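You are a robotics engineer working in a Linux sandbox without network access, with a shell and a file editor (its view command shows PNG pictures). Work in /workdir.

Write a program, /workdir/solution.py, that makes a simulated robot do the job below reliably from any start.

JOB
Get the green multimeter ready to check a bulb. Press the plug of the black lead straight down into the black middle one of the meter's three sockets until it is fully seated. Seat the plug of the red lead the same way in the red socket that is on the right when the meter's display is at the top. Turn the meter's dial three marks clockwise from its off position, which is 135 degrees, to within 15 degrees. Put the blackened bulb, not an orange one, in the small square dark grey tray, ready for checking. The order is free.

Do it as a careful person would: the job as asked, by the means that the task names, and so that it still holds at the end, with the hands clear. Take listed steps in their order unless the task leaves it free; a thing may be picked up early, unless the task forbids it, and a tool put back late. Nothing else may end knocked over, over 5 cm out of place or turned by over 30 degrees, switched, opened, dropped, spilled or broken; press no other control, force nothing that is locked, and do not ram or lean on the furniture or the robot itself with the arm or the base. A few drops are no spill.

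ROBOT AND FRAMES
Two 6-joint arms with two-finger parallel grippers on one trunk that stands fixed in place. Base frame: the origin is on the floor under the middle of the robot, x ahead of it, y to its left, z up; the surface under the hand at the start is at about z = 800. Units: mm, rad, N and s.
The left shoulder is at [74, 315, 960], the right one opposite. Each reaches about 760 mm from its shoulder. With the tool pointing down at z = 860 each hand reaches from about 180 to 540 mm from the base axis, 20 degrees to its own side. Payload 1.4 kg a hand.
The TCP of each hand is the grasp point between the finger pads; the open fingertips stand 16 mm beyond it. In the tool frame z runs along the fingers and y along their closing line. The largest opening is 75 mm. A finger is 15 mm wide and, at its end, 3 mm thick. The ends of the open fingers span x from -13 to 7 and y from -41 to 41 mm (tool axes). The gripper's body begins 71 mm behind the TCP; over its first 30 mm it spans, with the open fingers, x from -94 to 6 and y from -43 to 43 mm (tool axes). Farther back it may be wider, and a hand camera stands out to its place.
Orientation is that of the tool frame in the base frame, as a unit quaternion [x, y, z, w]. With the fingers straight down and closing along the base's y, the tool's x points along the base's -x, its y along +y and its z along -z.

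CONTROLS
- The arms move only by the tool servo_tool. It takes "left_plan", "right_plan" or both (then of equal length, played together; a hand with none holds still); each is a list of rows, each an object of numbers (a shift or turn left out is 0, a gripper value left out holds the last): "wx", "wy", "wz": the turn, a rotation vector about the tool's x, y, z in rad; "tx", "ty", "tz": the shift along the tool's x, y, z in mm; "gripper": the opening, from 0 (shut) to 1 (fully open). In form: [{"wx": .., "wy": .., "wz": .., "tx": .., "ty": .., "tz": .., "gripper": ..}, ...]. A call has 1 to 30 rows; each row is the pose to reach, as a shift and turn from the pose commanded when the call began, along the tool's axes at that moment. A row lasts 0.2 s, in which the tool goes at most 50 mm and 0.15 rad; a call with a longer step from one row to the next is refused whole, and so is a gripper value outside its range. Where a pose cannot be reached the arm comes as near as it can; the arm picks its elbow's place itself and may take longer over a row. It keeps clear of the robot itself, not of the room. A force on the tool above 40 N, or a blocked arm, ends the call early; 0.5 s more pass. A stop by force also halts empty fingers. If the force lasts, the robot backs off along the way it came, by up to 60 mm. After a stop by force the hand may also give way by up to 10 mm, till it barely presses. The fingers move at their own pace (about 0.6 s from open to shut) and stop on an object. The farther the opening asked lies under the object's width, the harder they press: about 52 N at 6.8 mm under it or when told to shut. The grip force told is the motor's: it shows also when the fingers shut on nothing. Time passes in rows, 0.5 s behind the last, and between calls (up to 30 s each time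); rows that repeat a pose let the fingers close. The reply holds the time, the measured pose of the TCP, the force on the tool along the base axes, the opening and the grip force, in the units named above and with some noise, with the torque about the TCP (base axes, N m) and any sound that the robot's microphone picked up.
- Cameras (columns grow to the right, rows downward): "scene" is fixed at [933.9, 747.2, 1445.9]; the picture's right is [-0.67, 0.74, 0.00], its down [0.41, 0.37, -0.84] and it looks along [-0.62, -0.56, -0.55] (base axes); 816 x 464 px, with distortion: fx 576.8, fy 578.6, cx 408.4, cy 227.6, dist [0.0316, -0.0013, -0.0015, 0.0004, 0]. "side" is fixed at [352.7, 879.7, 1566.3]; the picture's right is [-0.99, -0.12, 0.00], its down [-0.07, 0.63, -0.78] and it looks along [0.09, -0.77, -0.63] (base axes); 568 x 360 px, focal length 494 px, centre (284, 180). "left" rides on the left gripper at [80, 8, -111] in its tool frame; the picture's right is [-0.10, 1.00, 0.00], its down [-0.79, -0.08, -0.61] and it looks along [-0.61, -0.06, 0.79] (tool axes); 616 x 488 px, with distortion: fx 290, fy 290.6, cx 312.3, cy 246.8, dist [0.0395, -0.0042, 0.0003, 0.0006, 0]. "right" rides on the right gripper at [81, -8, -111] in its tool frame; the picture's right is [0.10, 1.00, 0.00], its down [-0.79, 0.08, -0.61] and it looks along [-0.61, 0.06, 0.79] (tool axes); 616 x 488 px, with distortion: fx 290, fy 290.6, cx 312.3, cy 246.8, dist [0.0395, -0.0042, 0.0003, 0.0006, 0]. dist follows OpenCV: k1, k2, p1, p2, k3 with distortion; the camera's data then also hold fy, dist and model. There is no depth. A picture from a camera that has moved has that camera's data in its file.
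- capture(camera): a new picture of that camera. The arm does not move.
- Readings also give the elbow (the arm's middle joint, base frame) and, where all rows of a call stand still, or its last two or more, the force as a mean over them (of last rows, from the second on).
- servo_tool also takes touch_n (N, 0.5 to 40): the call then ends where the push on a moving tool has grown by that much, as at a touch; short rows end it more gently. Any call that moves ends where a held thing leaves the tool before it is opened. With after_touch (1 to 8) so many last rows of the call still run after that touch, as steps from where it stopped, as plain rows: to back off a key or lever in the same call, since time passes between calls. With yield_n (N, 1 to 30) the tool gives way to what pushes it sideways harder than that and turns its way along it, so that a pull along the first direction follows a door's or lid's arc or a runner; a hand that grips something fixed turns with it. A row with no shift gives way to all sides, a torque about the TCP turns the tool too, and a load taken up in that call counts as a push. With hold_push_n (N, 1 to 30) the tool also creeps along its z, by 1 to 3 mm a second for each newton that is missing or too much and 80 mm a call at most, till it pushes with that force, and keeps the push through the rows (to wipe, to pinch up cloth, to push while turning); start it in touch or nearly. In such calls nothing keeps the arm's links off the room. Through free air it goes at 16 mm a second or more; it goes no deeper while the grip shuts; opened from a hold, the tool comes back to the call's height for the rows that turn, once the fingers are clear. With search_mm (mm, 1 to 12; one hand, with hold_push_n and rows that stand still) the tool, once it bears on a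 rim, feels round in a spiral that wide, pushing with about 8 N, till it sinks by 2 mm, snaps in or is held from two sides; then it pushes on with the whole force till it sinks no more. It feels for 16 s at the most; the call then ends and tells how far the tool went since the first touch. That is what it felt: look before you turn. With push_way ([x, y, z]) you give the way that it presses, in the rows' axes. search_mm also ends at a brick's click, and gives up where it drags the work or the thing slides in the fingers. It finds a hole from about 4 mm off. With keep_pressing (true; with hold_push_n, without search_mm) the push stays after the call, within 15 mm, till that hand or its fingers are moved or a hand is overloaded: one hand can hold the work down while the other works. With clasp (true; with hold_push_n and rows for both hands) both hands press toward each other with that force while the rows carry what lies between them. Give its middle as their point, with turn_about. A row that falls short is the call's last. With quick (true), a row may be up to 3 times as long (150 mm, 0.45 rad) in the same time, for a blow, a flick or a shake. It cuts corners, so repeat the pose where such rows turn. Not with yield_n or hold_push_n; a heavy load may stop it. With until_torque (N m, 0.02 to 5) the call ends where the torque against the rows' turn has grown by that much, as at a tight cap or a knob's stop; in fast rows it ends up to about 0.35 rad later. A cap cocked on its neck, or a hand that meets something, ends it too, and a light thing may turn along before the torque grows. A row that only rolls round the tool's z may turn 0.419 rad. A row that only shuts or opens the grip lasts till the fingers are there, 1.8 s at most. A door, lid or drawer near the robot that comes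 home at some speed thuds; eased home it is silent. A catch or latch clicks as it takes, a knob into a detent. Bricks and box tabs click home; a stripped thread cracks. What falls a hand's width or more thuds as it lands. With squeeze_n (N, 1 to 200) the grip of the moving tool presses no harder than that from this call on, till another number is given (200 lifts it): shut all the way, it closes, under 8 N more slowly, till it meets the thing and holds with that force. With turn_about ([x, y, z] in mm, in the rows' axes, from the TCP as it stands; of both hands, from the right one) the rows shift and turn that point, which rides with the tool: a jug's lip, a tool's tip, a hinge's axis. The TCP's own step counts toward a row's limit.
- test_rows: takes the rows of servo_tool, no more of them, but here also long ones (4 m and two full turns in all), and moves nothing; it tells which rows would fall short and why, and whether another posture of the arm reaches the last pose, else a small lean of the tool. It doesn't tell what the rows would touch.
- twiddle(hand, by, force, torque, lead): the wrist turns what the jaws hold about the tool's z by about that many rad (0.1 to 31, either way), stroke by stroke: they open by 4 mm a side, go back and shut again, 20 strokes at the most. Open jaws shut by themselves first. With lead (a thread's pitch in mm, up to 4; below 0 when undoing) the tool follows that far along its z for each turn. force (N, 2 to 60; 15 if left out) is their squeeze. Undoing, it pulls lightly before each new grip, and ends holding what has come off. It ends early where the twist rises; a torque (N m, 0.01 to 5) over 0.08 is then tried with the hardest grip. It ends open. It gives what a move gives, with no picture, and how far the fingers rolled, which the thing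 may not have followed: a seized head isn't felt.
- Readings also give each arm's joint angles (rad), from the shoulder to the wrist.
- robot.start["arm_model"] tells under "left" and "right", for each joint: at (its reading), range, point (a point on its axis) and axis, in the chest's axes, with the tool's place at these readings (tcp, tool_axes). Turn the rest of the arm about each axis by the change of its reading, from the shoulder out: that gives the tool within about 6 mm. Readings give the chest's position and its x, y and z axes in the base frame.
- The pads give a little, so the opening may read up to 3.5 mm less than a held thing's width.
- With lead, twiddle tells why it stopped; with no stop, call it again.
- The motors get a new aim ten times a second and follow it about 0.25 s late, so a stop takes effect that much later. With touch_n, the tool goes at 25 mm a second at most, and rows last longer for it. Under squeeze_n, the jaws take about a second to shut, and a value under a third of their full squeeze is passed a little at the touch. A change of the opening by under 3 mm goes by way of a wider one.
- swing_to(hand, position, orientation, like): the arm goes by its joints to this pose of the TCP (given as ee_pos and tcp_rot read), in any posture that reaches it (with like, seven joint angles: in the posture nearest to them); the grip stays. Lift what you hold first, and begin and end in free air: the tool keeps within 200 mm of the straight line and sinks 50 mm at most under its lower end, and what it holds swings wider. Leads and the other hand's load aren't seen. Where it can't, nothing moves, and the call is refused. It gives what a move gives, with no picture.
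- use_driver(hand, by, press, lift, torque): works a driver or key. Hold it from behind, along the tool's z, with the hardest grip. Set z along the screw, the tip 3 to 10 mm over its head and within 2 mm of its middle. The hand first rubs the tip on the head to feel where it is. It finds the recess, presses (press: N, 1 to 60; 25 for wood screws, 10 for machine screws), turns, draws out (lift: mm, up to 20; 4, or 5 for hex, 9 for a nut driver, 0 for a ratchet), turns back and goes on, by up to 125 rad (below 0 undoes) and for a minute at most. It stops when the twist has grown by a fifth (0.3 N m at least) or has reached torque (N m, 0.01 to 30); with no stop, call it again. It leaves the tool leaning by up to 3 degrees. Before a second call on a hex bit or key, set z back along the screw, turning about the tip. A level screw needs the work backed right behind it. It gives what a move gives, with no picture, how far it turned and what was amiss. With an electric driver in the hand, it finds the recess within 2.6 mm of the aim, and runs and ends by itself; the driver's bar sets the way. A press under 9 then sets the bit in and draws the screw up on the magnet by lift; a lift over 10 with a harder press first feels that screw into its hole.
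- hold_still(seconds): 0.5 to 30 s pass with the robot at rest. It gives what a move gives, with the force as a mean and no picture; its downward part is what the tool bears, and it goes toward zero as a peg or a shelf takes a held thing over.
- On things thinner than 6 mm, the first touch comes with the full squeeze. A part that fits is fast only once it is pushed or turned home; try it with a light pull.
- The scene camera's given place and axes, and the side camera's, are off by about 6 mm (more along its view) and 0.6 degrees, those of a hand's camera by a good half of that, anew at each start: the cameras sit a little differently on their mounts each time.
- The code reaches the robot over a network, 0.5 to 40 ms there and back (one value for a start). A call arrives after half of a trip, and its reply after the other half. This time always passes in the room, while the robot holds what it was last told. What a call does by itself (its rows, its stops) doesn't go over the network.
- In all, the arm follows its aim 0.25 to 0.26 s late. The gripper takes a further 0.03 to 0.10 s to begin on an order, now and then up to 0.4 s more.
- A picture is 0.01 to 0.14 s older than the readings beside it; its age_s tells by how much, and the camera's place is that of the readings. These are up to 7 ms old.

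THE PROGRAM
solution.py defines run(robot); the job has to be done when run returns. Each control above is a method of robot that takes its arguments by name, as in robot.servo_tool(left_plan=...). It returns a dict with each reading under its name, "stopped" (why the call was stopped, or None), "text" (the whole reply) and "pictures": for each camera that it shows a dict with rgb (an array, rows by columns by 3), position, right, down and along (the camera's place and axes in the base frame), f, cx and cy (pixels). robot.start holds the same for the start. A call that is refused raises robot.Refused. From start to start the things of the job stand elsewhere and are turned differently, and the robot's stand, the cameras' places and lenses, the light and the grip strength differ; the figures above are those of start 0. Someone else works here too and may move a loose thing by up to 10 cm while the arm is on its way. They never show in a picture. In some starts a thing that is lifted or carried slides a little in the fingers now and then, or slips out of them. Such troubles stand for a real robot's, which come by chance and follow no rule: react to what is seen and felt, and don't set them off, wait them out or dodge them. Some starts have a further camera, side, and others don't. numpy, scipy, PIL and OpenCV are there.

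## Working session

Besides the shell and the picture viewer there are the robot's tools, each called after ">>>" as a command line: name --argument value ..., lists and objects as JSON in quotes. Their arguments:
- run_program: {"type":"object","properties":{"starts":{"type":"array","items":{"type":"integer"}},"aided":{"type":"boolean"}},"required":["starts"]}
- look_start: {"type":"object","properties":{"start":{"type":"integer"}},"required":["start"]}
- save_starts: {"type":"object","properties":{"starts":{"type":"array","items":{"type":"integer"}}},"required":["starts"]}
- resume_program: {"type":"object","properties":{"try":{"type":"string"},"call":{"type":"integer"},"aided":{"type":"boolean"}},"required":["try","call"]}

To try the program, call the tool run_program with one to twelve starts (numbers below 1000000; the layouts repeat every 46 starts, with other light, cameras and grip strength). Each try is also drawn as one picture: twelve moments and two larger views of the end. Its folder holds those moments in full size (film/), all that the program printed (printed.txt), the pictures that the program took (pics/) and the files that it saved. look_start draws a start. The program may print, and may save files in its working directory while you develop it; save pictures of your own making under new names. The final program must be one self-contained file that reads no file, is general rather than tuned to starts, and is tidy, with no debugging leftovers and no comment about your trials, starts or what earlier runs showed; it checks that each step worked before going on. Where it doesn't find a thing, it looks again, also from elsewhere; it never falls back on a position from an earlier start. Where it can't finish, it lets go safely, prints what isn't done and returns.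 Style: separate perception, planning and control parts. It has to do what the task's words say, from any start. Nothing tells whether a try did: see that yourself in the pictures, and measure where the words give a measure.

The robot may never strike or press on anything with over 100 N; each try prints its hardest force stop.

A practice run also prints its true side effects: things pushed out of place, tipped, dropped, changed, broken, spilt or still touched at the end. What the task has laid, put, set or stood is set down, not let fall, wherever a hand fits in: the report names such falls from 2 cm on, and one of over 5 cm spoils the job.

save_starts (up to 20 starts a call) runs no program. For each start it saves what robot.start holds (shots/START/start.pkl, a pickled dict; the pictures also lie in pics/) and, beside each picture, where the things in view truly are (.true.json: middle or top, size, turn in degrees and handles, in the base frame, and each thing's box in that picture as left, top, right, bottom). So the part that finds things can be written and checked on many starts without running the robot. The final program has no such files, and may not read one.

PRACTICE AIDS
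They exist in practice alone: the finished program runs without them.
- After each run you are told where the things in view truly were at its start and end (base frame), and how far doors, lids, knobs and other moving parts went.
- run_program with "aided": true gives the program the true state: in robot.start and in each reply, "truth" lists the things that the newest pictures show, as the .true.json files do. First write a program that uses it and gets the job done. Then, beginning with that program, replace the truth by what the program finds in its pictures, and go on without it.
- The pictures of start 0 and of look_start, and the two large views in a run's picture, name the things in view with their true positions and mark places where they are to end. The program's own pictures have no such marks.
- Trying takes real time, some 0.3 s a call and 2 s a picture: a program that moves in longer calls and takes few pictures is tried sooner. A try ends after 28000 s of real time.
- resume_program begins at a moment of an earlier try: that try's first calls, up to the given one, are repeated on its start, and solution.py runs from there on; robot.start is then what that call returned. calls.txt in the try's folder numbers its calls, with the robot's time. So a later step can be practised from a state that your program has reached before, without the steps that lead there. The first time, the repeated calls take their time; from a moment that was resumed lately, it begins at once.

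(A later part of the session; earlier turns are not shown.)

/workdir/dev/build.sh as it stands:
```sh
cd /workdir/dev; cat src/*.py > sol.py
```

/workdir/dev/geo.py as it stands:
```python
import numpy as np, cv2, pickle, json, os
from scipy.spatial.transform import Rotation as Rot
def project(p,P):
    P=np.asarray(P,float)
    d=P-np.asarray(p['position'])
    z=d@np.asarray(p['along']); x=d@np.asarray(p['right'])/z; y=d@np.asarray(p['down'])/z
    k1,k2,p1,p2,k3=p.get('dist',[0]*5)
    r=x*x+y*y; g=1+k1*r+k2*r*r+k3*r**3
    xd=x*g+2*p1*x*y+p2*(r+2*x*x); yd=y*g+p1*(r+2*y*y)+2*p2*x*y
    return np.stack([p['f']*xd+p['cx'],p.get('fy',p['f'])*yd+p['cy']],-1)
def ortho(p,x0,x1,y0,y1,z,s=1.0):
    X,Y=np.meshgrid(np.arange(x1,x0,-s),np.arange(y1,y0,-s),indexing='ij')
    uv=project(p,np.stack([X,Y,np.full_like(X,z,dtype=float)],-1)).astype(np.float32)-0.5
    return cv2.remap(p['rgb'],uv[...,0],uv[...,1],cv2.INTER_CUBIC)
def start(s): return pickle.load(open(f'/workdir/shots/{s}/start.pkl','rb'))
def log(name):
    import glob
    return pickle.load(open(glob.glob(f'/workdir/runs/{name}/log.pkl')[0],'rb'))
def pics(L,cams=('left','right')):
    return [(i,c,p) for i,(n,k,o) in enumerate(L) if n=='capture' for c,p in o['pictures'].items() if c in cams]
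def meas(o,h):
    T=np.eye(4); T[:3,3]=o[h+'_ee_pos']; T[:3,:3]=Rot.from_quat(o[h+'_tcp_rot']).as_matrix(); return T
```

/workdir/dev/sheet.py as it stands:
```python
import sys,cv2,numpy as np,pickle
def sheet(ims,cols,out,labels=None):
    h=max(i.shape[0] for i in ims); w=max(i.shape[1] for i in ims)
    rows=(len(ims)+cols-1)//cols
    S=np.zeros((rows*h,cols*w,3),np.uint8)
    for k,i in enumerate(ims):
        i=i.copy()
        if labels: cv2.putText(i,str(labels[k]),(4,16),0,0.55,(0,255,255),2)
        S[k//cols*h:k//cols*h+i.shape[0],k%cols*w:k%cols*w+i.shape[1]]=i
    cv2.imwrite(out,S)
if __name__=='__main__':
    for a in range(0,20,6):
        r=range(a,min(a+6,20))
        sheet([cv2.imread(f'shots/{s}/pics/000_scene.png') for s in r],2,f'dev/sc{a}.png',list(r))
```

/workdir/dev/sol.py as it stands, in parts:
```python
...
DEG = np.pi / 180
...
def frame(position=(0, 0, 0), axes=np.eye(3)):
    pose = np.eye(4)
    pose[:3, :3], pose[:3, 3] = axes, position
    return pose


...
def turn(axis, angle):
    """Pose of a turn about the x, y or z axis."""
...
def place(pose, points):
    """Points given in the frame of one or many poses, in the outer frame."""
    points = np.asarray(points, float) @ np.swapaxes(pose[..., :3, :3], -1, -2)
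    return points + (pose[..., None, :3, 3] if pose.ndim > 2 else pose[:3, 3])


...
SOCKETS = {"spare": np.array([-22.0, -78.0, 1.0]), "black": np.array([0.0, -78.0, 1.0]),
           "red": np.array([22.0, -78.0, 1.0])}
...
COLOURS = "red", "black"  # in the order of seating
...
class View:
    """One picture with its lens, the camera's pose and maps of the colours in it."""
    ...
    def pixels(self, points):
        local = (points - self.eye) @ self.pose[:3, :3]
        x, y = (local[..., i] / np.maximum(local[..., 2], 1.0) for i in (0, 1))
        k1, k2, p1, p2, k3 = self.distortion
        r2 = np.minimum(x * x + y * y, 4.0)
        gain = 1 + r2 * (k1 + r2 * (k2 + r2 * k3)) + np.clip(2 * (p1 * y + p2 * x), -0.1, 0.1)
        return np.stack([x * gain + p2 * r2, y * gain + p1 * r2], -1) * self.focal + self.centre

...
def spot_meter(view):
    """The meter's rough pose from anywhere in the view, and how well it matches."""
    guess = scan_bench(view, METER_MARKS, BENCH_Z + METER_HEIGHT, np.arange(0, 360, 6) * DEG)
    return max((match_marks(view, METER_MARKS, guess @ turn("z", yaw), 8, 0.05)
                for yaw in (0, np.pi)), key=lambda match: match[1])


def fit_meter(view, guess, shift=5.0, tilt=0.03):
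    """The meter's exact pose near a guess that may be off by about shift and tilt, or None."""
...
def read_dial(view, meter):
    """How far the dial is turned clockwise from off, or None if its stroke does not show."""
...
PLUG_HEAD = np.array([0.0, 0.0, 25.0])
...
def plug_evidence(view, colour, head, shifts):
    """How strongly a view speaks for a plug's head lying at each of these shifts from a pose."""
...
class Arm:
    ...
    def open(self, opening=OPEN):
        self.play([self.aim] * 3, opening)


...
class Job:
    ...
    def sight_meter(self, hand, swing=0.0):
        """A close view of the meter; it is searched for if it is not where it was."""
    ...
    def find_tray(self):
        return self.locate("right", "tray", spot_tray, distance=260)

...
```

```bash
cd /workdir/dev; awk '$1>=92 && $1<=160' ../runs/038_start1638/out.txt | grep -v "meter fit\|settled" | sed 's/  */ /g' | cut -c1-110 | head -50; cat hv.py | head -30
```

```text
92 spot_plug red 2 0.93 [605. -5. 800. -13. -4. 40.] 0.91 [605. -5. 800. -13. -4. 40.]
92 spot_plug black 2 0.6 [ 660. -226. 803. 7. 108. 140.] 0.34 [507. -43. 840. 82. -11. -36.]
92 plug grasp lean 33 skew -10 trail 0 tail 40
94 follow red 0.94 63 0.95 [ 0.4 -0.4 2.2 0.3 -1.5 0.7]
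103 follow red 0.9 63 0.95 [-0.5 -4.1 -1.5 0. 0.6 -0.3]
107 follow red 0.73 46 0.72 [-0.6 0.1 0.6 -0.3 0.1 0.4]
111 grip left 8.9 52.0
112 TRUE red lead plug [624.0, 2.0, 820.0] 132.0 12
113 sighting 3.08 [ -1.7 0. -3.6 0. -20. 0. ]
113 follow red 0.78 36 0.8 [ 3.7 0.9 -3.6 1. -4.4 10.2]
114 TRUE red lead plug [588.0, 23.0, 948.0] 132.0 13
115 TRUE red lead plug [515.0, -66.0, 939.0] 62.0 4
116 TRUE red lead plug [532.0, -81.0, 886.0] 62.0 3
117 sighting 4.26 [-1.2 0. -2.5 0. -5. 0. ]
118 TRUE red lead plug [531.0, -85.0, 865.0] 61.0 3
119 sighting 5.89 [ -1. 0. -2.2 0. -10. 0. ]
119 unexpected
119 SETBACK the red socket is out of reach
120 TRUE red lead plug [523.0, -78.0, 912.0] 61.0 3
121 TRUE red lead plug [590.0, 8.0, 914.0] 131.0 12
122 TRUE red lead plug [622.0, -2.0, 822.0] 131.0 13
123 TRUE red lead plug [621.0, -2.0, 816.0] 131.0 13
128 STEP seat_plug red
134 spot_plug red 2 0.96 [602. -13. 800. -18. -5. 38.] 0.95 [602. -13. 800. -19. -5. 38.]
134 spot_plug black 2 0.61 [ 681. -239. 802. 30. -115. -131.] 0.61 [ 671. -236. 802. 20. -115. -134.]
134 plug grasp lean 33 skew 0 trail 0 tail 38
136 follow red 0.94 62 0.93 [ 2.8 -1.8 0.9 0.3 -1.6 0.3]
138 follow red 0.93 62 0.94 [-1.4 0. -0.2 -0.1 0.5 -0.2]
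142 follow red 0.68 39 0.65 [-0.8 0.9 0.8 -0.7 -2.3 -0.4]
145 grip left 8.9 51.8
147 sighting 0.24 [-0.2 0. -0.4 0. 5. 0. ]
147 follow red 0.67 32 0.76 [-1.6 0.2 0.2 0.4 -2.2 -2.9]
148 TRUE red lead plug [591.0, 16.0, 946.0] 130.0 19
149 TRUE red lead plug [512.0, -67.0, 944.0] 53.0 4
150 TRUE red lead plug [529.0, -81.0, 887.0] 53.0 4
151 sighting 0.57 [-0.7 0. -1.5 0. -5. 0. ]
152 TRUE red lead plug [527.0, -85.0, 862.0] 52.0 4
154 sighting 1.33 [-0.7 0. -1.5 0. -5. 0. ]
155 TRUE red lead plug [527.0, -86.0, 856.0] 52.0 4
157 sighting 1.04 [-0.7 0. -1.5 0. -5. 0. ]
157 aim [ 0. 0. -1.]
158 TRUE red lead plug [530.0, -88.0, 863.0] 52.0 3
159 TRUE red lead plug [525.0, -84.0, 856.0] 52.0 4
160 TRUE red lead plug [530.0, -87.0, 859.0] 52.0 3
from sol import *
import pickle,glob,sys
from sheet import sheet
np.set_printoptions(suppress=True,precision=1,linewidth=200)
def hview(h):
    v=View(h['pic'],inv(h['tool'])@h['pose']); w=View(h['pic'],h['pose']); v.__dict__['balanced']=w.balanced
    v.clear=np.unpackbits(h['clear'])[:v.clear.size].reshape(v.clear.shape).astype(np.float32); return v
def groups(pat):
    for f in sorted(glob.glob(f'../runs/{pat}*/held.pkl')):
        H=pickle.load(open(f,'rb'))
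        for c in('red','black'):
            g=[dict(h,run=f.split('/')[2]) for h in H if h['colour']==c]
            if g: yield g
def crop(h,pose=None,z=2.2):
    v=hview(h); c=v.pixels(np.array([[2.,0,18]]))[0].astype(int); x0,y0=c[0]-40,c[1]-60
    im=cv2.resize(np.ascontiguousarray((255*(v.rgb[y0:y0+130,x0:x0+80,::-1]/255)**0.7).astype(np.uint8)),None,fx=z,fy=z,interpolation=cv2.INTER_CUBIC)
    if pose is not None:
        P=pose@frame(PLUG_HEAD); o=plug_outline(h['colour'],False,place(inv(P),v.eye))
        for p in v.pixels(np.vstack([place(P,o.points),pose[:3,3]])): cv2.circle(im,tuple(np.rint((p-[x0,y0]+.5)*z-.5).astype(int).tolist()),1,(0,255,0),-1)
    return im
if __name__=='__main__':
    ims=[];lab=[]
    for g in groups(sys.argv[1]):
        for h in (g[1],g[3]): ims.append(crop(h)); lab.append(f"{h['run'][-4:]} {h['i']}")
    sheet(ims,10,'a.png',lab)
```

```bash
cd /workdir/dev; rm -rf ../runs/038*/pics ../runs/038*/log.pkl; sh build.sh; cp sol.py ../solution.py; cp -r src src_038; awk 'length>100' ../solution.py | wc -l; wc ../solution.py; grep -n "print(\|note(" ../solution.py; grep -n "#" ../solution.py | grep -v "# ===\|# ---" | sed 's/.*# /# /' | cut -c1-110
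```

```text
0
 2027 12339 99724 ../solution.py
2027:        print(f"Not done: {lack} ({setback}).")
# Geometry: poses, the arm, the shapes of the things
# the part of the bench in reach
# The arm. Joints: swivel, shoulder, elbow, wrist pitch, wrist yaw, roll.
# The meter: origin in the middle of its face, y toward the display, z up.
# A plug: origin at the tip of its pin, z up its barrel, x along the tail that takes the lead.
# in the order of seating
# of the pin's tip under the meter's face
# The bulb: origin in the middle of its globe, x toward its cap. The tray: origin in its middle.
# Perception
# pictures are balanced so that the bench has this colour
# 0 where the robot is in the way
# spread: covariance in the thing's frame
# A finger's outline as its own camera sees it, with y counted outward from the pad.
# not behind the dial
# its face is seen edge-on
# middle of the white stroke on the dial when it is off
# far things show in few pixels and match anything, so the near ones go first
# about the head
# its pin then mirrors the bench
# where it lay, and the tool's pose there
# the poses on the meter of the plugs that are in their sockets
# Planning
# with the TCP this high the hand clears everything on the bench
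# with its pin this high a carried plug does
# and from this height its lead hangs clear of what lies near
# farther from its shoulder the soft arm cannot press a plug home
# the leads come from the far left of the bench
# clear of the barrel
# the height at which a pin reads when it stands on the meter's face
# behind its lead a plug seems nearer than it is
# a pin that reads too high or low was misjudged along the sight line
# across the bar's ends, or its sides
# or nearer still
# Control
# How far each joint's aim can move before friction lets the joint follow.
# of the joints, in N mm / rad
# an arm that trails its aim by more counts as blocked
# more than friction explains: the arm's command is not what was thought
# The job
# Places that a hand's camera is aimed at, one after another, to search the bench.
# the things' poses
# its angle, if that was read since it was last turned
# what each hand holds
# how the robot has moved the meter
# the best comes last: the next lead
# from where it was clearly seen, it can only rock between the fingers
# lifted, it shows above what may have hidden it
```

>>> run_program --starts '[36,37,38,39,40,41,42,43,44,45]'

```text
start 36: the program ran to its end; ended at 330 s after 154 calls; force stops 0; side effects: none; picture: runs/039_start36/film.png
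truly, at the start (base frame, mm): 
truly, at the end (base frame, mm): 
truly, parts that move: green multimeter dial turns from 0 (shut) to 180 (open) degrees: 90.4 at the start, 90.4 to 135.1 on the way, 135.1 at the end; green multimeter light button slides from 0 (shut) to 2 (open) mm: -0 at the start, -0 to -0 on the way, -0 at the end; green multimeter hold button slides from 0 (shut) to 2 (open) mm: -0 at the start, -0 to -0 on the way, -0 at the end; green multimeter max button slides from 0 (shut) to 2 (open) mm: -0 at the start, -0 to -0 on the way, -0 at the end; green multimeter rel button slides from 0 (shut) to 2 (open) mm: -0 at the start, -0 to -0 on the way, -0 at the end; tester power switch turns from -16 (shut) to 16 (open) degrees: -16 at the start, -16 to -16 on the way, -16 at the end

start 37: the program ran to its end; ended at 400 s after 183 calls; force stops 0; side effects: none; picture: runs/039_start37/film.png
truly, at the start (base frame, mm): black lead plug middle [416.0, 223.0, 816.0], turned -13.0 degrees; green multimeter middle [441.0, 86.0, 819.0], turned 70.0 degrees; red lead plug middle [532.0, 190.0, 812.0], turned 51.0 degrees; green multimeter dial middle [457.0, 80.0, 843.0], turned to 0.0 degrees (shut 0.0, open 180.0); blackened bulb middle [530.0, -101.0, 811.0], turned -90.0 degrees; small tray middle [408.0, -159.0, 810.0], turned -79.0 degrees; green multimeter rel button middle [425.0, 118.0, 840.0], slid to -0.0 (shut 0.0, open 2.0); green multimeter max button middle [419.0, 103.0, 840.0], slid to -0.0 (shut 0.0, open 2.0); green multimeter light button middle [414.0, 87.0, 840.0], slid to -0.0 (shut 0.0, open 2.0); blue ring lug middle [591.0, -376.0, 803.0], turned -85.0 degrees; relay middle [610.0, -250.0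, 820.0], turned -40.0 degrees; green multimeter hold button middle [408.0, 71.0, 840.0], slid to -0.0 (shut 0.0, open 2.0); black bench probe middle [627.0, 267.0, 805.0], turned 174.0 degrees; black bench lead middle [631.0, 227.0, 807.0]; left bench drawer middle [455.0, 140.0, 684.0], slid to 0.0 (shut 0.0, open 320.0); indicator bulb middle [657.0, 382.0, 811.0], turned -50.0 degrees
truly, at the end (base frame, mm): black lead plug middle [522.0, 57.0, 841.0], turned 61.0 degrees; green multimeter middle [440.0, 86.0, 819.0], turned 71.0 degrees; red lead plug middle [530.0, 82.0, 841.0], turned 92.0 degrees; green multimeter dial middle [457.0, 81.0, 843.0], turned to 135.0 degrees (shut 0.0, open 180.0); blackened bulb middle [416.0, -155.0, 815.0], turned -142.0 degrees; small tray middle [408.0, -159.0, 810.0], turned -79.0 degrees; green multimeter rel button middle [424.0, 118.0, 840.0], slid to -0.0 (shut 0.0, open 2.0); green multimeter max button middle [418.0, 103.0, 840.0], slid to -0.0 (shut 0.0, open 2.0); blue ring lug middle [591.0, -376.0, 803.0], turned -85.0 degrees; green multimeter light button middle [413.0, 87.0, 840.0], slid to -0.0 (shut 0.0, open 2.0); green multimeter hold button middle [408.0, 71.0, 840.0], slid to -0.0 (shut 0.0, open 2.0); right bench drawer middle [455.0, -540.0, 684.0], slid to 0.0 (shut 0.0, open 320.0); green ring lug middle [625.0, -364.0, 803.0], turned -89.0 degrees; relay middle [610.0, -250.0, 820.0], turned -40.0 degrees; indicator bulb middle [657.0, 382.0, 811.0], turned -50.0 degrees; black bench probe middle [628.0, 263.0, 805.0], turned 176.0 degrees
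truly, parts that move: green multimeter dial turns from 0 (shut) to 180 (open) degrees: 0 at the start, 0 to 135.4 on the way, 135 at the end; green multimeter rel button slides from 0 (shut) to 2 (open) mm: -0 at the start, -0 to -0 on the way, -0 at the end; green multimeter max button slides from 0 (shut) to 2 (open) mm: -0 at the start, -0 to -0 on the way, -0 at the end; green multimeter light button slides from 0 (shut) to 2 (open) mm: -0 at the start, -0 to -0 on the way, -0 at the end; green multimeter hold button slides from 0 (shut) to 2 (open) mm: -0 at the start, -0 to -0 on the way, -0 at the end; left bench drawer slides from 0 (shut) to 320 (open) mm: 0 at the start, 0 to 0 on the way, 0 at the end; right bench drawer slides from 0 (shut) to 320 (open) mm: 0 at the start, 0 to 0 on the way, 0 at the end

start 38: the program ran to its end; ended at 505 s after 216 calls; force stops 0; side effects: none; picture: runs/039_start38/film.png
truly, at the start (base frame, mm): black lead plug middle [435.0, 246.0, 816.0], turned -122.0 degrees; green multimeter middle [496.0, 42.0, 819.0], turned 88.0 degrees; red lead plug middle [483.0, 130.0, 812.0], turned 52.0 degrees; green multimeter dial middle [513.0, 41.0, 843.0], turned to 0.0 degrees (shut 0.0, open 180.0); blackened bulb middle [530.0, -101.0, 811.0], turned -90.0 degrees; small tray middle [422.0, -159.0, 810.0], turned 35.0 degrees; blue ring lug middle [591.0, -376.0, 803.0], turned -85.0 degrees; relay middle [610.0, -250.0, 820.0], turned -40.0 degrees; green multimeter rel button middle [471.0, 68.0, 840.0], slid to -0.0 (shut 0.0, open 2.0); black bench lead middle [629.0, 267.0, 803.0]; black bench probe middle [628.0, 266.0, 805.0], turned 174.0 degrees; green ring lug middle [625.0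, -364.0, 803.0], turned -89.0 degrees; green multimeter max button middle [470.0, 51.0, 840.0], slid to -0.0 (shut 0.0, open 2.0); green multimeter light button middle [470.0, 34.0, 840.0], slid to -0.0 (shut 0.0, open 2.0); yellow ring lug middle [659.0, -352.0, 803.0], turned -93.0 degrees; indicator bulb middle [657.0, 382.0, 811.0], turned -50.0 degrees
truly, at the end (base frame, mm): black lead plug middle [567.0, 48.0, 841.0], turned -126.0 degrees; green multimeter middle [496.0, 41.0, 819.0], turned 92.0 degrees; red lead plug middle [581.0, 66.0, 841.0], turned 93.0 degrees; green multimeter dial middle [513.0, 41.0, 843.0], turned to 135.0 degrees (shut 0.0, open 180.0); blackened bulb middle [433.0, -158.0, 815.0], turned 174.0 degrees; small tray middle [422.0, -159.0, 810.0], turned 35.0 degrees; blue ring lug middle [591.0, -376.0, 803.0], turned -85.0 degrees; right bench drawer middle [455.0, -540.0, 684.0], slid to 0.0 (shut 0.0, open 320.0); green ring lug middle [625.0, -364.0, 803.0], turned -89.0 degrees; green multimeter rel button middle [469.0, 65.0, 840.0], slid to -0.0 (shut 0.0, open 2.0); relay middle [610.0, -250.0, 820.0], turned -40.0 degrees; indicator bulb middle [657.0, 382.0, 811.0], turned -50.0 degrees; black bench probe middle [629.0, 263.0, 805.0], turned 175.0 degrees; green multimeter max button middle [469.0, 49.0, 840.0], slid to -0.0 (shut 0.0, open 2.0); left bench drawer middle [455.0, 140.0, 684.0], slid to 0.0 (shut 0.0, open 320.0); green multimeter light button middle [470.0, 32.0, 840.0], slid to -0.0 (shut 0.0, open 2.0)
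truly, parts that move: green multimeter dial turns from 0 (shut) to 180 (open) degrees: 0 at the start, 0 to 135 on the way, 135 at the end; green multimeter rel button slides from 0 (shut) to 2 (open) mm: -0 at the start, -0 to -0 on the way, -0 at the end; green multimeter max button slides from 0 (shut) to 2 (open) mm: -0 at the start, -0 to -0 on the way, -0 at the end; green multimeter light button slides from 0 (shut) to 2 (open) mm: -0 at the start, -0 to -0 on the way, -0 at the end; green multimeter hold button slides from 0 (shut) to 2 (open) mm: -0 at the start, -0 to -0 on the way, -0 at the end; left bench drawer slides from 0 (shut) to 320 (open) mm: 0 at the start, 0 to 0 on the way, 0 at the end; right bench drawer slides from 0 (shut) to 320 (open) mm: 0 at the start, 0 to 0 on the way, 0 at the end

start 39: the program ran to its end; ended at 350 s after 155 calls; force stops 0; side effects: none; picture: runs/039_start39/film.png
truly, at the start (base frame, mm): 
truly, at the end (base frame, mm): black lead plug middle [534.0, 34.0, 841.0], turned 72.0 degrees; green multimeter middle [449.0, 49.0, 819.0], turned 80.0 degrees; red lead plug middle [538.0, 58.0, 841.0], turned 89.0 degrees; green multimeter dial middle [466.0, 47.0, 843.0], turned to 135.0 degrees (shut 0.0, open 180.0); blackened bulb middle [355.0, -140.0, 815.0], turned -95.0 degrees; small tray middle [347.0, -146.0, 810.0], turned 106.0 degrees; blue ring lug middle [541.0, -376.0, 803.0], turned -85.0 degrees; green ring lug middle [575.0, -364.0, 803.0], turned -89.0 degrees; relay middle [560.0, -250.0, 820.0], turned -40.0 degrees; right bench drawer middle [405.0, -540.0, 684.0], slid to 0.0 (shut 0.0, open 320.0); yellow ring lug middle [609.0, -352.0, 803.0], turned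 -93.0 degrees; black bench probe middle [577.0, 263.0, 805.0], turned 175.0 degrees; green multimeter rel button middle [428.0, 79.0, 840.0], slid to -0.0 (shut 0.0, open 2.0); socket wrench middle [565.0, -584.0, 806.0], turned -81.0 degrees; blue phase wire middle [623.0, -479.0, 804.0]; green multimeter max button middle [425.0, 62.0, 840.0], slid to -0.0 (shut 0.0, open 2.0)
truly, parts that move: green multimeter dial turns from 0 (shut) to 180 (open) degrees: 0 at the start, 0 to 135 on the way, 135 at the end; green multimeter rel button slides from 0 (shut) to 2 (open) mm: -0 at the start, -0 to -0 on the way, -0 at the end; green multimeter max button slides from 0 (shut) to 2 (open) mm: -0 at the start, -0 to -0 on the way, -0 at the end; green multimeter light button slides from 0 (shut) to 2 (open) mm: -0 at the start, -0 to -0 on the way, -0 at the end; green multimeter hold button slides from 0 (shut) to 2 (open) mm: -0 at the start, -0 to -0 on the way, -0 at the end; left bench drawer slides from 0 (shut) to 320 (open) mm: 0 at the start, 0 to 0 on the way, 0 at the end; tester power switch turns from -16 (shut) to 16 (open) degrees: -16 at the start, -16 to -16 on the way, -16 at the end; right bench drawer slides from 0 (shut) to 320 (open) mm: 0 at the start, 0 to 0 on the way, 0 at the end

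start 40: the program ran to its end; ended at 484 s after 214 calls; force stops 0; side effects: none; picture: runs/039_start40/film.png
truly, at the start (base frame, mm): 
truly, at the end (base frame, mm): 
truly, parts that move: green multimeter dial turns from 0 (shut) to 180 (open) degrees: 0 at the start, 0 to 135.4 on the way, 135 at the end; green multimeter light button slides from 0 (shut) to 2 (open) mm: -0 at the start, -0 to -0 on the way, -0 at the end; green multimeter hold button slides from 0 (shut) to 2 (open) mm: -0 at the start, -0 to -0 on the way, -0 at the end; green multimeter max button slides from 0 (shut) to 2 (open) mm: -0 at the start, -0 to -0 on the way, -0 at the end; green multimeter rel button slides from 0 (shut) to 2 (open) mm: -0 at the start, -0 to -0 on the way, -0 at the end; left bench drawer slides from 0 (shut) to 320 (open) mm: 0 at the start, 0 to 0 on the way, 0 at the end

start 41: the program ran to its end; ended at 559 s after 258 calls; force stops 0; side effects: none; picture: runs/039_start41/film.png
truly, at the start (base frame, mm): 
truly, at the end (base frame, mm): black lead plug middle [418.0, 103.0, 841.0], turned 98.0 degrees; green multimeter middle [452.0, 36.0, 819.0], turned -147.0 degrees; red lead plug middle [386.0, 96.0, 841.0], turned -142.0 degrees; green multimeter dial middle [443.0, 50.0, 843.0], turned to 135.0 degrees (shut 0.0, open 180.0); blackened bulb middle [446.0, -308.0, 815.0], turned -168.0 degrees; small tray middle [436.0, -307.0, 810.0], turned 54.0 degrees; blue ring lug middle [641.0, -476.0, 803.0], turned -85.0 degrees; relay middle [660.0, -350.0, 820.0], turned -40.0 degrees; green ring lug middle [675.0, -464.0, 803.0], turned -89.0 degrees; green multimeter rel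 button middle [445.0, 0.0, 840.0], slid to -0.0 (shut 0.0, open 2.0); right bench drawer middle [505.0, -640.0, 684.0], slid to 0.0 (shut 0.0, open 320.0); green multimeter hold button middle [487.0, 27.0, 840.0], slid to -0.0 (shut 0.0, open 2.0); green multimeter light button middle [473.0, 18.0, 840.0], slid to -0.0 (shut 0.0, open 2.0); green multimeter max button middle [459.0, 9.0, 840.0], slid to -0.0 (shut 0.0, open 2.0); relay middle [680.0, -220.0, 820.0], turned -76.0 degrees; yellow ring lug middle [709.0, -452.0, 803.0], turned -93.0 degrees
truly, parts that move: green multimeter dial turns from 0 (shut) to 180 (open) degrees: 0 at the start, 0 to 135 on the way, 135 at the end; green multimeter rel button slides from 0 (shut) to 2 (open) mm: -0 at the start, -0 to -0 on the way, -0 at the end; green multimeter hold button slides from 0 (shut) to 2 (open) mm: -0 at the start, -0 to -0 on the way, -0 at the end; green multimeter light button slides from 0 (shut) to 2 (open) mm: -0 at the start, -0 to -0 on the way, -0 at the end; green multimeter max button slides from 0 (shut) to 2 (open) mm: -0 at the start, -0 to -0 on the way, -0 at the end; left bench drawer slides from 0 (shut) to 320 (open) mm: 0 at the start, 0 to 0 on the way, 0 at the end; right bench drawer slides from 0 (shut) to 320 (open) mm: 0 at the start, 0 to 0 on the way, 0 at the end

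start 42: the program ran to its end; ended at 333 s after 147 calls; force stops 0; side effects: none; picture: runs/039_start42/film.png
truly, at the start (base frame, mm): 
truly, at the end (base frame, mm): 
truly, parts that move: green multimeter dial turns from 0 (shut) to 180 (open) degrees: 0 at the start, 0 to 135 on the way, 135 at the end; green multimeter light button slides from 0 (shut) to 2 (open) mm: -0 at the start, -0 to -0 on the way, -0 at the end; green multimeter max button slides from 0 (shut) to 2 (open) mm: -0 at the start, -0 to -0 on the way, -0 at the end; green multimeter hold button slides from 0 (shut) to 2 (open) mm: -0 at the start, -0 to -0 on the way, -0 at the end; green multimeter rel button slides from 0 (shut) to 2 (open) mm: -0 at the start, -0 to -0 on the way, -0 at the end; left bench drawer slides from 0 (shut) to 320 (open) mm: 0 at the start, 0 to 0 on the way, 0 at the end

start 43: the program ran to its end; ended at 320 s after 150 calls; force stops 0; side effects: none; picture: runs/039_start43/film.png
truly, at the start (base frame, mm): 
truly, at the end (base frame, mm): black lead plug middle [390.0, 169.0, 841.0], turned 87.0 degrees; green multimeter middle [389.0, 91.0, 819.0], turned -175.0 degrees; red lead plug middle [362.0, 159.0, 841.0], turned 16.0 degrees; green multimeter dial middle [388.0, 108.0, 843.0], turned to 135.0 degrees (shut 0.0, open 180.0); blackened bulb middle [330.0, -220.0, 815.0], turned 127.0 degrees; small tray middle [311.0, -217.0, 810.0], turned -124.0 degrees; blue ring lug middle [541.0, -376.0, 803.0], turned -85.0 degrees; right bench drawer middle [405.0, -540.0, 684.0], slid to 0.0 (shut 0.0, open 320.0); green multimeter rel button middle [366.0, 63.0, 840.0], slid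 to -0.0 (shut 0.0, open 2.0); green multimeter max button middle [383.0, 65.0, 840.0], slid to -0.0 (shut 0.0, open 2.0); indicator bulb middle [607.0, 382.0, 811.0], turned -50.0 degrees; green multimeter light button middle [400.0, 66.0, 840.0], slid to -0.0 (shut 0.0, open 2.0); black bench probe middle [582.0, 271.0, 805.0], turned 172.0 degrees; green multimeter hold button middle [417.0, 68.0, 840.0], slid to -0.0 (shut 0.0, open 2.0); relay middle [560.0, -250.0, 820.0], turned -40.0 degrees; black bench lead middle [625.0, 270.0, 808.0]
truly, parts that move: green multimeter dial turns from 0 (shut) to 180 (open) degrees: 0 at the start, 0 to 135 on the way, 135 at the end; green multimeter rel button slides from 0 (shut) to 2 (open) mm: -0 at the start, -0 to -0 on the way, -0 at the end; green multimeter max button slides from 0 (shut) to 2 (open) mm: -0 at the start, -0 to -0 on the way, -0 at the end; green multimeter light button slides from 0 (shut) to 2 (open) mm: -0 at the start, -0 to -0 on the way, -0 at the end; green multimeter hold button slides from 0 (shut) to 2 (open) mm: -0 at the start, -0 to -0 on the way, -0 at the end; left bench drawer slides from 0 (shut) to 320 (open) mm: 0 at the start, 0 to 0 on the way, 0 at the end; right bench drawer slides from 0 (shut) to 320 (open) mm: 0 at the start, 0 to 0 on the way, 0 at the end

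start 44: the program ran to its end; ended at 391 s after 173 calls; force stops 0; side effects: none; picture: runs/039_start44/film.png
truly, at the start (base frame, mm): black lead plug middle [477.0, 278.0, 816.0], turned 35.0 degrees; green multimeter middle [427.0, 37.0, 819.0], turned 101.0 degrees; red lead plug middle [531.0, 263.0, 816.0], turned -65.0 degrees; green multimeter dial middle [444.0, 40.0, 843.0], turned to 0.0 degrees (shut 0.0, open 180.0); blackened bulb middle [580.0, -101.0, 811.0], turned -90.0 degrees; small tray middle [430.0, -186.0, 810.0], turned -79.0 degrees; green multimeter rel button middle [397.0, 57.0, 840.0], slid to -0.0 (shut 0.0, open 2.0); green multimeter max button middle [400.0, 40.0, 840.0], slid to -0.0 (shut 0.0, open 2.0); blue ring lug middle [641.0, -376.0, 803.0], turned -85.0 degrees; relay middle [660.0, -250.0, 820.0], turned -40.0 degrees; left bench drawer middle [505.0, 140.0, 684.0], slid to 0.0 (shut 0.0, open 320.0); green multimeter light button middle [403.0, 24.0, 840.0], slid to -0.0 (shut 0.0, open 2.0); green ring lug middle [675.0, -364.0, 803.0], turned -89.0 degrees; green multimeter hold button middle [406.0, 7.0, 840.0], slid to -0.0 (shut 0.0, open 2.0); black bench probe middle [678.0, 266.0, 805.0], turned 174.0 degrees; yellow ring lug middle [709.0, -352.0, 803.0], turned -93.0 degrees
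truly, at the end (base frame, mm): black lead plug middle [511.0, 56.0, 841.0], turned 91.0 degrees; green multimeter middle [426.0, 38.0, 819.0], turned 103.0 degrees; red lead plug middle [490.0, 74.0, 841.0], turned -66.0 degrees; green multimeter dial middle [443.0, 42.0, 843.0], turned to 135.0 degrees (shut 0.0, open 180.0); blackened bulb middle [440.0, -185.0, 815.0], turned 137.0 degrees; small tray middle [430.0, -186.0, 810.0], turned -79.0 degrees; green multimeter rel button middle [395.0, 57.0, 840.0], slid to -0.0 (shut 0.0, open 2.0); right bench drawer middle [505.0, -540.0, 684.0], slid to 0.0 (shut 0.0, open 320.0); blue ring lug middle [641.0, -376.0, 803.0], turned -85.0 degrees; green multimeter max button middle [399.0, 40.0, 840.0], slid to -0.0 (shut 0.0, open 2.0); green multimeter light button middle [403.0, 24.0, 840.0], slid to -0.0 (shut 0.0, open 2.0); green ring lug middle [675.0, -364.0, 803.0], turned -89.0 degrees; green multimeter hold button middle [407.0, 7.0, 840.0], slid to -0.0 (shut 0.0, open 2.0); relay middle [660.0, -250.0, 820.0], turned -40.0 degrees; left bench drawer middle [505.0, 140.0, 684.0], slid to 0.0 (shut 0.0, open 320.0); black bench probe middle [677.0, 266.0, 805.0], turned 174.0 degrees
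truly, parts that move: green multimeter dial turns from 0 (shut) to 180 (open) degrees: 0 at the start, 0 to 135.8 on the way, 135 at the end; green multimeter rel button slides from 0 (shut) to 2 (open) mm: -0 at the start, -0 to -0 on the way, -0 at the end; green multimeter max button slides from 0 (shut) to 2 (open) mm: -0 at the start, -0 to -0 on the way, -0 at the end; left bench drawer slides from 0 (shut) to 320 (open) mm: 0 at the start, 0 to 0 on the way, 0 at the end; green multimeter light button slides from 0 (shut) to 2 (open) mm: -0 at the start, -0 to -0 on the way, -0 at the end; green multimeter hold button slides from 0 (shut) to 2 (open) mm: -0 at the start, -0 to -0 on the way, -0 at the end; right bench drawer slides from 0 (shut) to 320 (open) mm: 0 at the start, 0 to 0 on the way, 0 at the end

start 45: the program ran to its end; ended at 411 s after 179 calls; force stops 0; side effects: none; picture: runs/039_start45/film.png
truly, at the start (base frame, mm): black lead plug middle [430.0, 218.0, 816.0], turned -151.0 degrees; green multimeter middle [505.0, 67.0, 819.0], turned -84.0 degrees; red lead plug middle [441.0, 168.0, 816.0], turned 55.0 degrees; green multimeter dial middle [488.0, 65.0, 843.0], turned to 0.0 degrees (shut 0.0, open 180.0); blackened bulb middle [530.0, -101.0, 811.0], turned -90.0 degrees; small tray middle [389.0, -99.0, 810.0], turned 49.0 degrees; blue ring lug middle [591.0, -376.0, 803.0], turned -85.0 degrees; relay middle [610.0, -250.0, 820.0], turned -40.0 degrees; green ring lug middle [625.0, -364.0, 803.0], turned -89.0 degrees; green multimeter hold button middle [528.0, 94.0, 840.0], slid to -0.0 (shut 0.0, open 2.0); black bench probe middle [628.0, 266.0, 805.0], turned 174.0 degrees; green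 multimeter light button middle [530.0, 78.0, 840.0], slid to -0.0 (shut 0.0, open 2.0); black bench lead middle [645.0, 252.0, 804.0]; yellow ring lug middle [659.0, -352.0, 803.0], turned -93.0 degrees; indicator bulb middle [657.0, 382.0, 811.0], turned -50.0 degrees; green multimeter max button middle [532.0, 61.0, 840.0], slid to -0.0 (shut 0.0, open 2.0)
truly, at the end (base frame, mm): black lead plug middle [427.0, 64.0, 841.0], turned 179.0 degrees; green multimeter middle [504.0, 65.0, 819.0], turned -83.0 degrees; red lead plug middle [437.0, 33.0, 841.0], turned 86.0 degrees; green multimeter dial middle [487.0, 63.0, 843.0], turned to 135.0 degrees (shut 0.0, open 180.0); blackened bulb middle [403.0, -93.0, 815.0], turned 175.0 degrees; small tray middle [386.0, -97.0, 810.0], turned 49.0 degrees; blue ring lug middle [591.0, -376.0, 803.0], turned -85.0 degrees; right bench drawer middle [455.0, -540.0, 684.0], slid to 0.0 (shut 0.0, open 320.0); green ring lug middle [625.0, -364.0, 803.0], turned -89.0 degrees; relay middle [610.0, -250.0, 820.0], turned -40.0 degrees; yellow ring lug middle [659.0, -352.0, 803.0], turned -93.0 degrees; socket wrench middle [615.0, -584.0, 806.0], turned -81.0 degrees; green multimeter hold button middle [527.0, 93.0, 840.0], slid to -0.0 (shut 0.0, open 2.0); left bench drawer middle [455.0, 140.0, 684.0], slid to 0.0 (shut 0.0, open 320.0); black bench probe middle [628.0, 266.0, 805.0], turned 174.0 degrees; indicator bulb middle [657.0, 382.0, 811.0], turned -50.0 degrees
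truly, parts that move: green multimeter dial turns from 0 (shut) to 180 (open) degrees: 0 at the start, 0 to 135.2 on the way, 135 at the end; green multimeter hold button slides from 0 (shut) to 2 (open) mm: -0 at the start, -0 to -0 on the way, -0 at the end; green multimeter light button slides from 0 (shut) to 2 (open) mm: -0 at the start, -0 to -0 on the way, -0 at the end; green multimeter max button slides from 0 (shut) to 2 (open) mm: -0 at the start, -0 to -0 on the way, -0 at the end; green multimeter rel button slides from 0 (shut) to 2 (open) mm: -0 at the start, -0 to -0 on the way, -0 at the end; left bench drawer slides from 0 (shut) to 320 (open) mm: 0 at the start, 0 to 0 on the way, 0 at the end; right bench drawer slides from 0 (shut) to 320 (open) mm: 0 at the start, 0 to 0 on the way, 0 at the end
```

```bash
cd /workdir/runs; wc -c 039*/printed.txt; ls 039_start36 039_start36/film; head -c 900 039_start36/calls.txt; echo; grep -c -i "snap" 039*/calls.txt | tr '\n' ' '; cat ../dev/fin.py | head -30
```

```text
0 039_start36/printed.txt
0 039_start37/printed.txt
0 039_start38/printed.txt
0 039_start39/printed.txt
0 039_start40/printed.txt
0 039_start41/printed.txt
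0 039_start42/printed.txt
0 039_start43/printed.txt
0 039_start44/printed.txt
0 039_start45/printed.txt
0 total
039_start36:
calls.txt
film
film.png
pics
printed.txt
solution.py

039_start36/film:
00_0s.png
01_14s.png
02_35s.png
03_54s.png
04_76s.png
05_99s.png
06_126s.png
07_150s.png
08_188s.png
09_227s.png
10_281s.png
11_330s.png
1 1.6 s servo_tool
2 3.5 s servo_tool
3 5.0 s servo_tool
4 7.0 s servo_tool
5 7.0 s capture
6 14.2 s servo_tool
7 14.2 s capture
8 14.3 s capture
9 14.6 s capture
10 18.1 s servo_tool
11 18.1 s capture
12 18.8 s capture
13 21.3 s servo_tool
14 21.3 s capture
15 27.4 s servo_tool
16 31.3 s servo_tool
17 31.3 s capture
18 35.4 s servo_tool
19 35.4 s capture
20 39.5 s servo_tool
21 42.4 s servo_tool
22 44.4 s servo_tool
23 48.2 s servo_tool
24 48.2 s capture
25 52.6 s servo_tool
26 53.9 s servo_tool
27 55.0 s servo_tool
28 57.3 s servo_tool
29 58.8 s servo_tool
30 60.6 s servo_tool
31 60.6 s capture
32 63.6 s servo_tool
33 68.7 s servo_tool
34 68.7 s capture
35 68.8 s capture
36 70.2 s servo_tool
37 76.3 s servo_tool
38 81.0 s servo_tool
39 81.0 s capture
40 84.6 s servo_tool
41 84.6 s capture
42 88.9 s servo_tool
43 88.9 s capture
44 92.9 s servo_tool
45 96.2 s servo_tool
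46 98.9 s servo_t
039_start36/calls.txt:0 039_start37/calls.txt:0 039_start38/calls.txt:0 039_start39/calls.txt:0 039_start40/calls.txt:0 039_start41/calls.txt:0 039_start42/calls.txt:0 039_start43/calls.txt:0 039_start44/calls.txt:0 039_start45/calls.txt:0 # fin.py NNN : last true state of each start, from the recorded replies
from geo import *
import glob,sys
for d in sorted(glob.glob(f'/workdir/runs/{sys.argv[1]}_start*'),key=lambda s:int(s.split('start')[1])):
    if not os.path.exists(d+'/log.pkl'): print(d,'no log'); continue
    L=log(os.path.basename(d)); F={};T={}
    for n,k,o in L:
        for t in o.get('truth',[]):
            if t['name'].endswith(('plug','probe','meter','tray','ened bulb')): F.setdefault(t['name'],t); T[t['name']]=t
    m=T['green multimeter']; a=np.radians(m['yaw']); R=np.array([[np.cos(a),np.sin(a)],[-np.sin(a),np.cos(a)]]); s=''
    for c in('red','black'):
        p=T[c+' lead plug']; b=np.radians(p['yaw']-90); q=R@(np.array(p['centre'][:2])-8.4*np.array([np.cos(b),np.sin(b)])-m['centre'][:2]); s+=f" {c[0]}({q[0]:.0f},{q[1]:.0f},{p['centre'][2]:.0f})"
    b,t=T['blackened bulb'],T['small tray']; s+=f" bulb {np.hypot(*np.subtract(b['centre'],t['centre'])[:2]):.0f}/{b['centre'][2]:.0f}"
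    for n in T:
        if n.endswith(('probe','meter','tray')): s+=f" {n[0]}{n.split()[-1][-5:]} {np.linalg.norm(np.subtract(T[n]['centre'],F[n]['centre'])):.0f}/{(T[n]['yaw']-F[n]['yaw']+180)%360-180:.0f}"
    print(d.split('start')[1],s)
```

View /workdir/runs/039_start36/film.png

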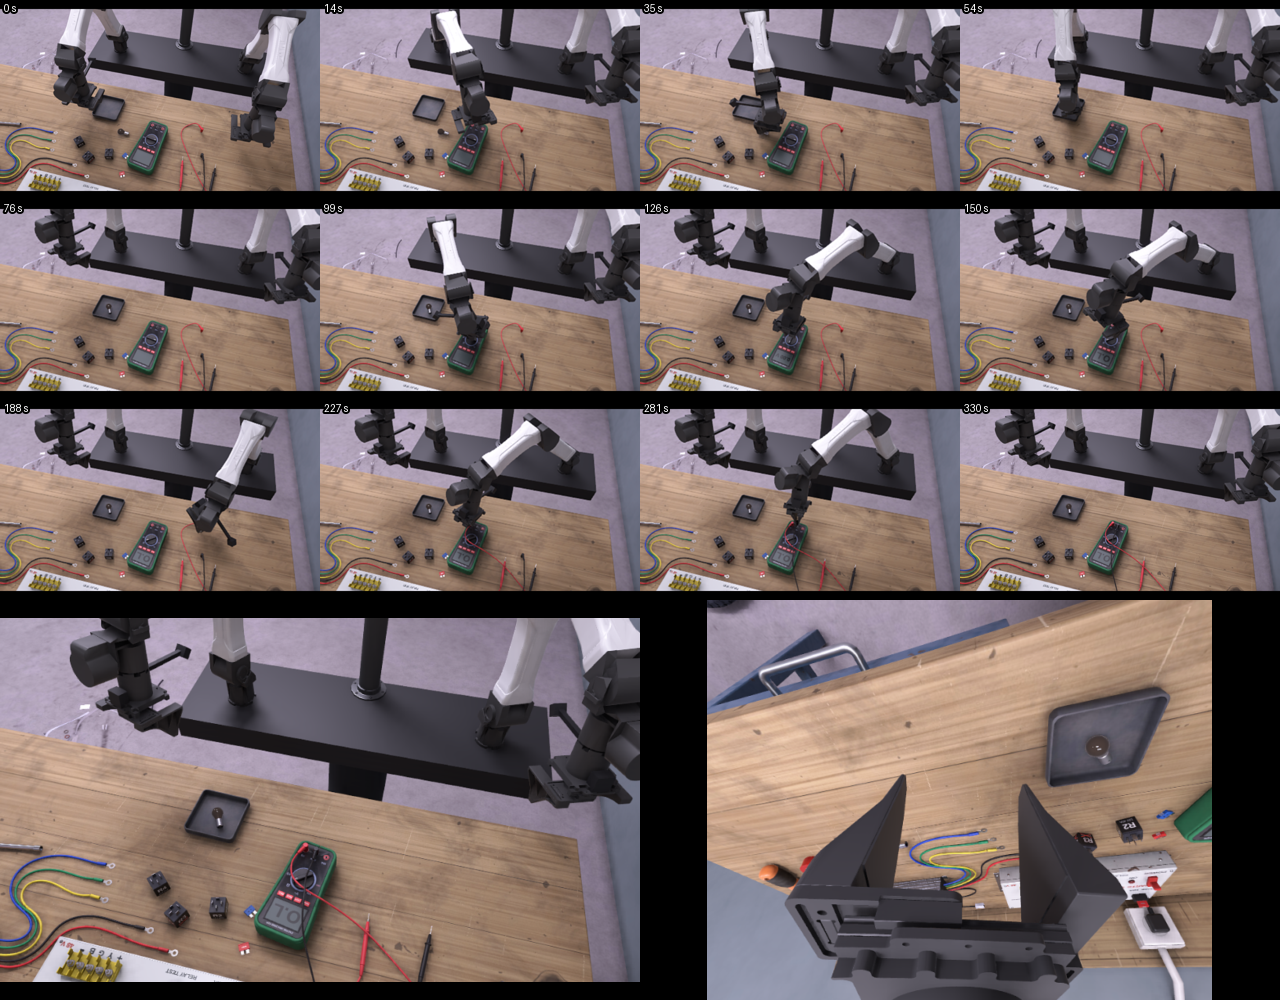

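```bash
cd /workdir/dev; ls ../runs/039_start36/pics | tail -8; cat $(ls ../runs/039_start36/pics/*left*.json | tail -1) | tr -d ' \n' | cut -c1-400; echo; cat sheet.py | head -12
cat > ver.py <<'EOF'
from sol import *
import glob,json,sys
from sheet import sheet
def load(f):
    p=json.load(open(f[:-4]+'.json')); p['rgb']=cv2.imread(f)[...,::-1].copy(); return View(p)
def meter(v):
    pose,s=spot_meter(v); return fit_meter(v,pose,14,0.08) if s>0.25 else None
ims=[];lab=[]
def crop(v,m,t):
    c=v.pixels(place(m,[[0,-52,8]]))[0]; ims.append(cv2.resize(cv2.getRectSubPix(v.rgb[...,::-1].copy(),(200,200),tuple(map(float,c))),None,fx=1.6,fy=1.6,interpolation=cv2.INTER_CUBIC)); lab.append(t)
for d in sorted(glob.glob(f'../runs/{sys.argv[1]}_start*')):
    n=d.split('start')[1]
    for f in sorted(glob.glob(d+'/pics/*left.png'))[::-1][:3]:
        v=load(f); m=meter(v)
        if m: break
    s=n
    for c in COLOURS:
        best=max(((plug_evidence(v,c,m.pose@frame(SOCKETS[c]*[1,1,0]+PLUG_HEAD)@turn('z',y*DEG),-np.outer(np.arange(0,18,.5),m.pose[:3,2]))) for y in range(0,360,6)),key=lambda e:e.max())
        s+=f' {c} depth {best.argmax()*.5} ({best.max():.0f})'
    a=read_dial(v,m.pose); print(s,'dial',a and round(a/DEG))
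    if n in sys.argv[2:]: crop(v,m.pose,n+' end')
    if n=='36':
        for f in sorted(glob.glob(d+'/pics/*right.png'))[1:4]:
            v=load(f); m=meter(v)
            if m: print(' first dial',f[-14:],read_dial(v,m.pose)); crop(v,m.pose,'36 first'); break
sheet(ims,4,'a.png',lab)
EOF
python ver.py 039 36 40 42
```

```text
169_left.json
169_left.png
172_left.json
172_left.png
179_left.json
179_left.png
183_right.json
183_right.png
{"position":[406.7,45.3,993.5],"right":[0.6771,0.7348,0.0393],"down":[0.3284,-0.3496,0.8774],"along":[0.6585,-0.5812,-0.4781],"f":290.0,"cx":312.3,"cy":246.8,"fy":290.6,"dist":[0.0395,-0.0042,0.0003,0.0006,0],"model":"radial","age_s":0.049}

import sys,cv2,numpy as np,pickle
def sheet(ims,cols,out,labels=None):
    h=max(i.shape[0] for i in ims); w=max(i.shape[1] for i in ims)
    rows=(len(ims)+cols-1)//cols
    S=np.zeros((rows*h,cols*w,3),np.uint8)
    for k,i in enumerate(ims):
        i=i.copy()
        if labels: cv2.putText(i,str(labels[k]),(4,16),0,0.55,(0,255,255),2)
        S[k//cols*h:k//cols*h+i.shape[0],k%cols*w:k%cols*w+i.shape[1]]=i
    cv2.imwrite(out,S)
if __name__=='__main__':
    for a in range(0,20,6):
36 red depth 12.5 (8) black depth 16.5 (-12) dial 134
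 first dial /009_right.png 0.017453292519943295
37 red depth 15.5 (20) black depth 16.0 (17) dial 137
38 red depth 15.5 (19) black depth 14.5 (20) dial 137
39 red depth 17.5 (17) black depth 14.0 (19) dial 136
40 red depth 13.5 (18) black depth 14.0 (24) dial 136
41 red depth 9.0 (1) black depth 11.0 (-3) dial 134
42 red depth 12.0 (12) black depth 3.0 (-9) dial 135
43 red depth 12.0 (12) black depth 0.0 (-12) dial 134
44 red depth 12.5 (15) black depth 17.0 (6) dial 136
45 red depth 15.0 (11) black depth 1.0 (-7) dial 134
```

```bash
cd /workdir; cmp solution.py dev/sol.py && cmp solution.py runs/039_start36/solution.py && echo same; ls -la dev/a.png
```

```text
same
-rw-r--r-- 1 agent agent 540479 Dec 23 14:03 dev/a.png
```

View /workdir/dev/a.png

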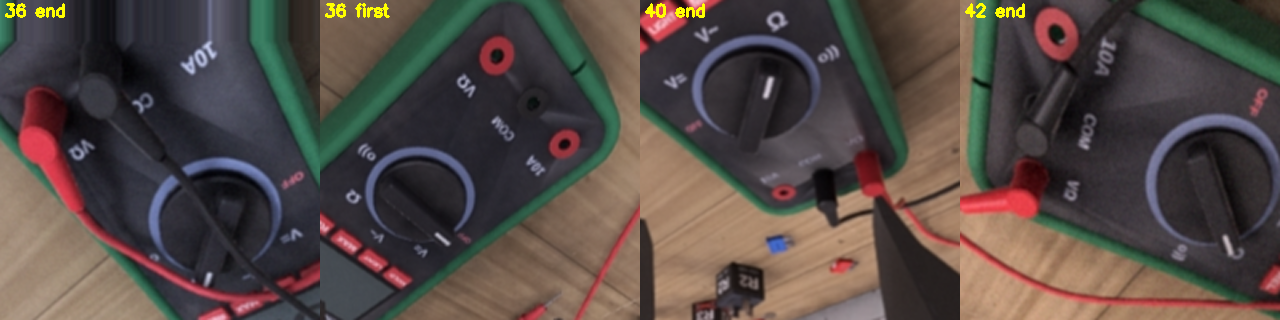

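```bash
cd /workdir/dev; cp ../solution.py final_039.py; cat > chk.py <<'EOF'


def run(robot):
    job = Job(robot); T = {}
    for swing in (0, 0.6):
        job.sight_meter("left", swing)
        T.update({t["name"]: t for t in robot.capture(camera="left")["truth"]})
    job.find_tray(); T.update({t["name"]: t for t in robot.capture(camera="right")["truth"]})
    for n, t in T.items():
        if n.endswith(("plug", "meter", "tray", "ened bulb", "probe")): print(n, t["centre"], t["yaw"], t["tilt"])
EOF
cat sol.py chk.py > ../solution.py; tail -qn1 ../runs/039_start{36,40,42}/calls.txt
```

```text
154 330.1 s servo_tool
214 484.0 s servo_tool
147 333.4 s servo_tool
```

>>> resume_program --try "039_start36" --call 154 --aided true

```text
start 36: the program ran to its end; ended at 357 s after 19 calls; force stops 0; side effects: none; picture: runs/040_start36/film.png
truly, at the start (base frame, mm): 
truly, at the end (base frame, mm): 
truly, parts that move: green multimeter dial turns from 0 (shut) to 180 (open) degrees: 90.4 at the start, 90.4 to 135.1 on the way, 135.1 at the end; green multimeter light button slides from 0 (shut) to 2 (open) mm: -0 at the start, -0 to -0 on the way, -0 at the end; green multimeter hold button slides from 0 (shut) to 2 (open) mm: -0 at the start, -0 to -0 on the way, -0 at the end; green multimeter max button slides from 0 (shut) to 2 (open) mm: -0 at the start, -0 to -0 on the way, -0 at the end; green multimeter rel button slides from 0 (shut) to 2 (open) mm: -0 at the start, -0 to -0 on the way, -0 at the end; tester power switch turns from -16 (shut) to 16 (open) degrees: -16 at the start, -16 to -16 on the way, -16 at the end
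black lead plug [446.0, -18.0, 841.0] 89.0 1
green multimeter [515.0, -31.0, 819.0] -99.0 0
red lead plug [442.0, -44.0, 841.0] 62.0 1
blackened bulb [388.0, -245.0, 815.0] -91.0 81
small tray [381.0, -249.0, 810.0] -92.0 0
red bench probe [578.0, 108.0, 805.0] -177.0 4
```

>>> resume_program --try "039_start40" --call 214 --aided true

```text
start 40: the program ran to its end; ended at 527 s after 27 calls; force stops 0; side effects: none; picture: runs/041_start40/film.png
truly, at the start (base frame, mm): 
truly, at the end (base frame, mm): 
truly, parts that move: green multimeter dial turns from 0 (shut) to 180 (open) degrees: 0 at the start, 0 to 137.7 on the way, 135 at the end; green multimeter light button slides from 0 (shut) to 2 (open) mm: -0 at the start, -0 to -0 on the way, -0 at the end; green multimeter hold button slides from 0 (shut) to 2 (open) mm: -0 at the start, -0 to -0 on the way, -0 at the end; green multimeter max button slides from 0 (shut) to 2 (open) mm: -0 at the start, -0 to -0 on the way, -0 at the end; green multimeter rel button slides from 0 (shut) to 2 (open) mm: -0 at the start, -0 to -0 on the way, -0 at the end; left bench drawer slides from 0 (shut) to 320 (open) mm: 0 at the start, 0 to 0 on the way, 0 at the end
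black lead plug [546.0, -71.0, 841.0] 63.0 1
green multimeter [462.0, -51.0, 819.0] 78.0 0
red lead plug [551.0, -47.0, 841.0] 79.0 1
blackened bulb [403.0, -291.0, 815.0] -147.0 81
small tray [394.0, -295.0, 810.0] -50.0 0
red bench probe [628.0, 55.0, 805.0] -175.0 5
black bench probe [625.0, 165.0, 805.0] 176.0 3
```

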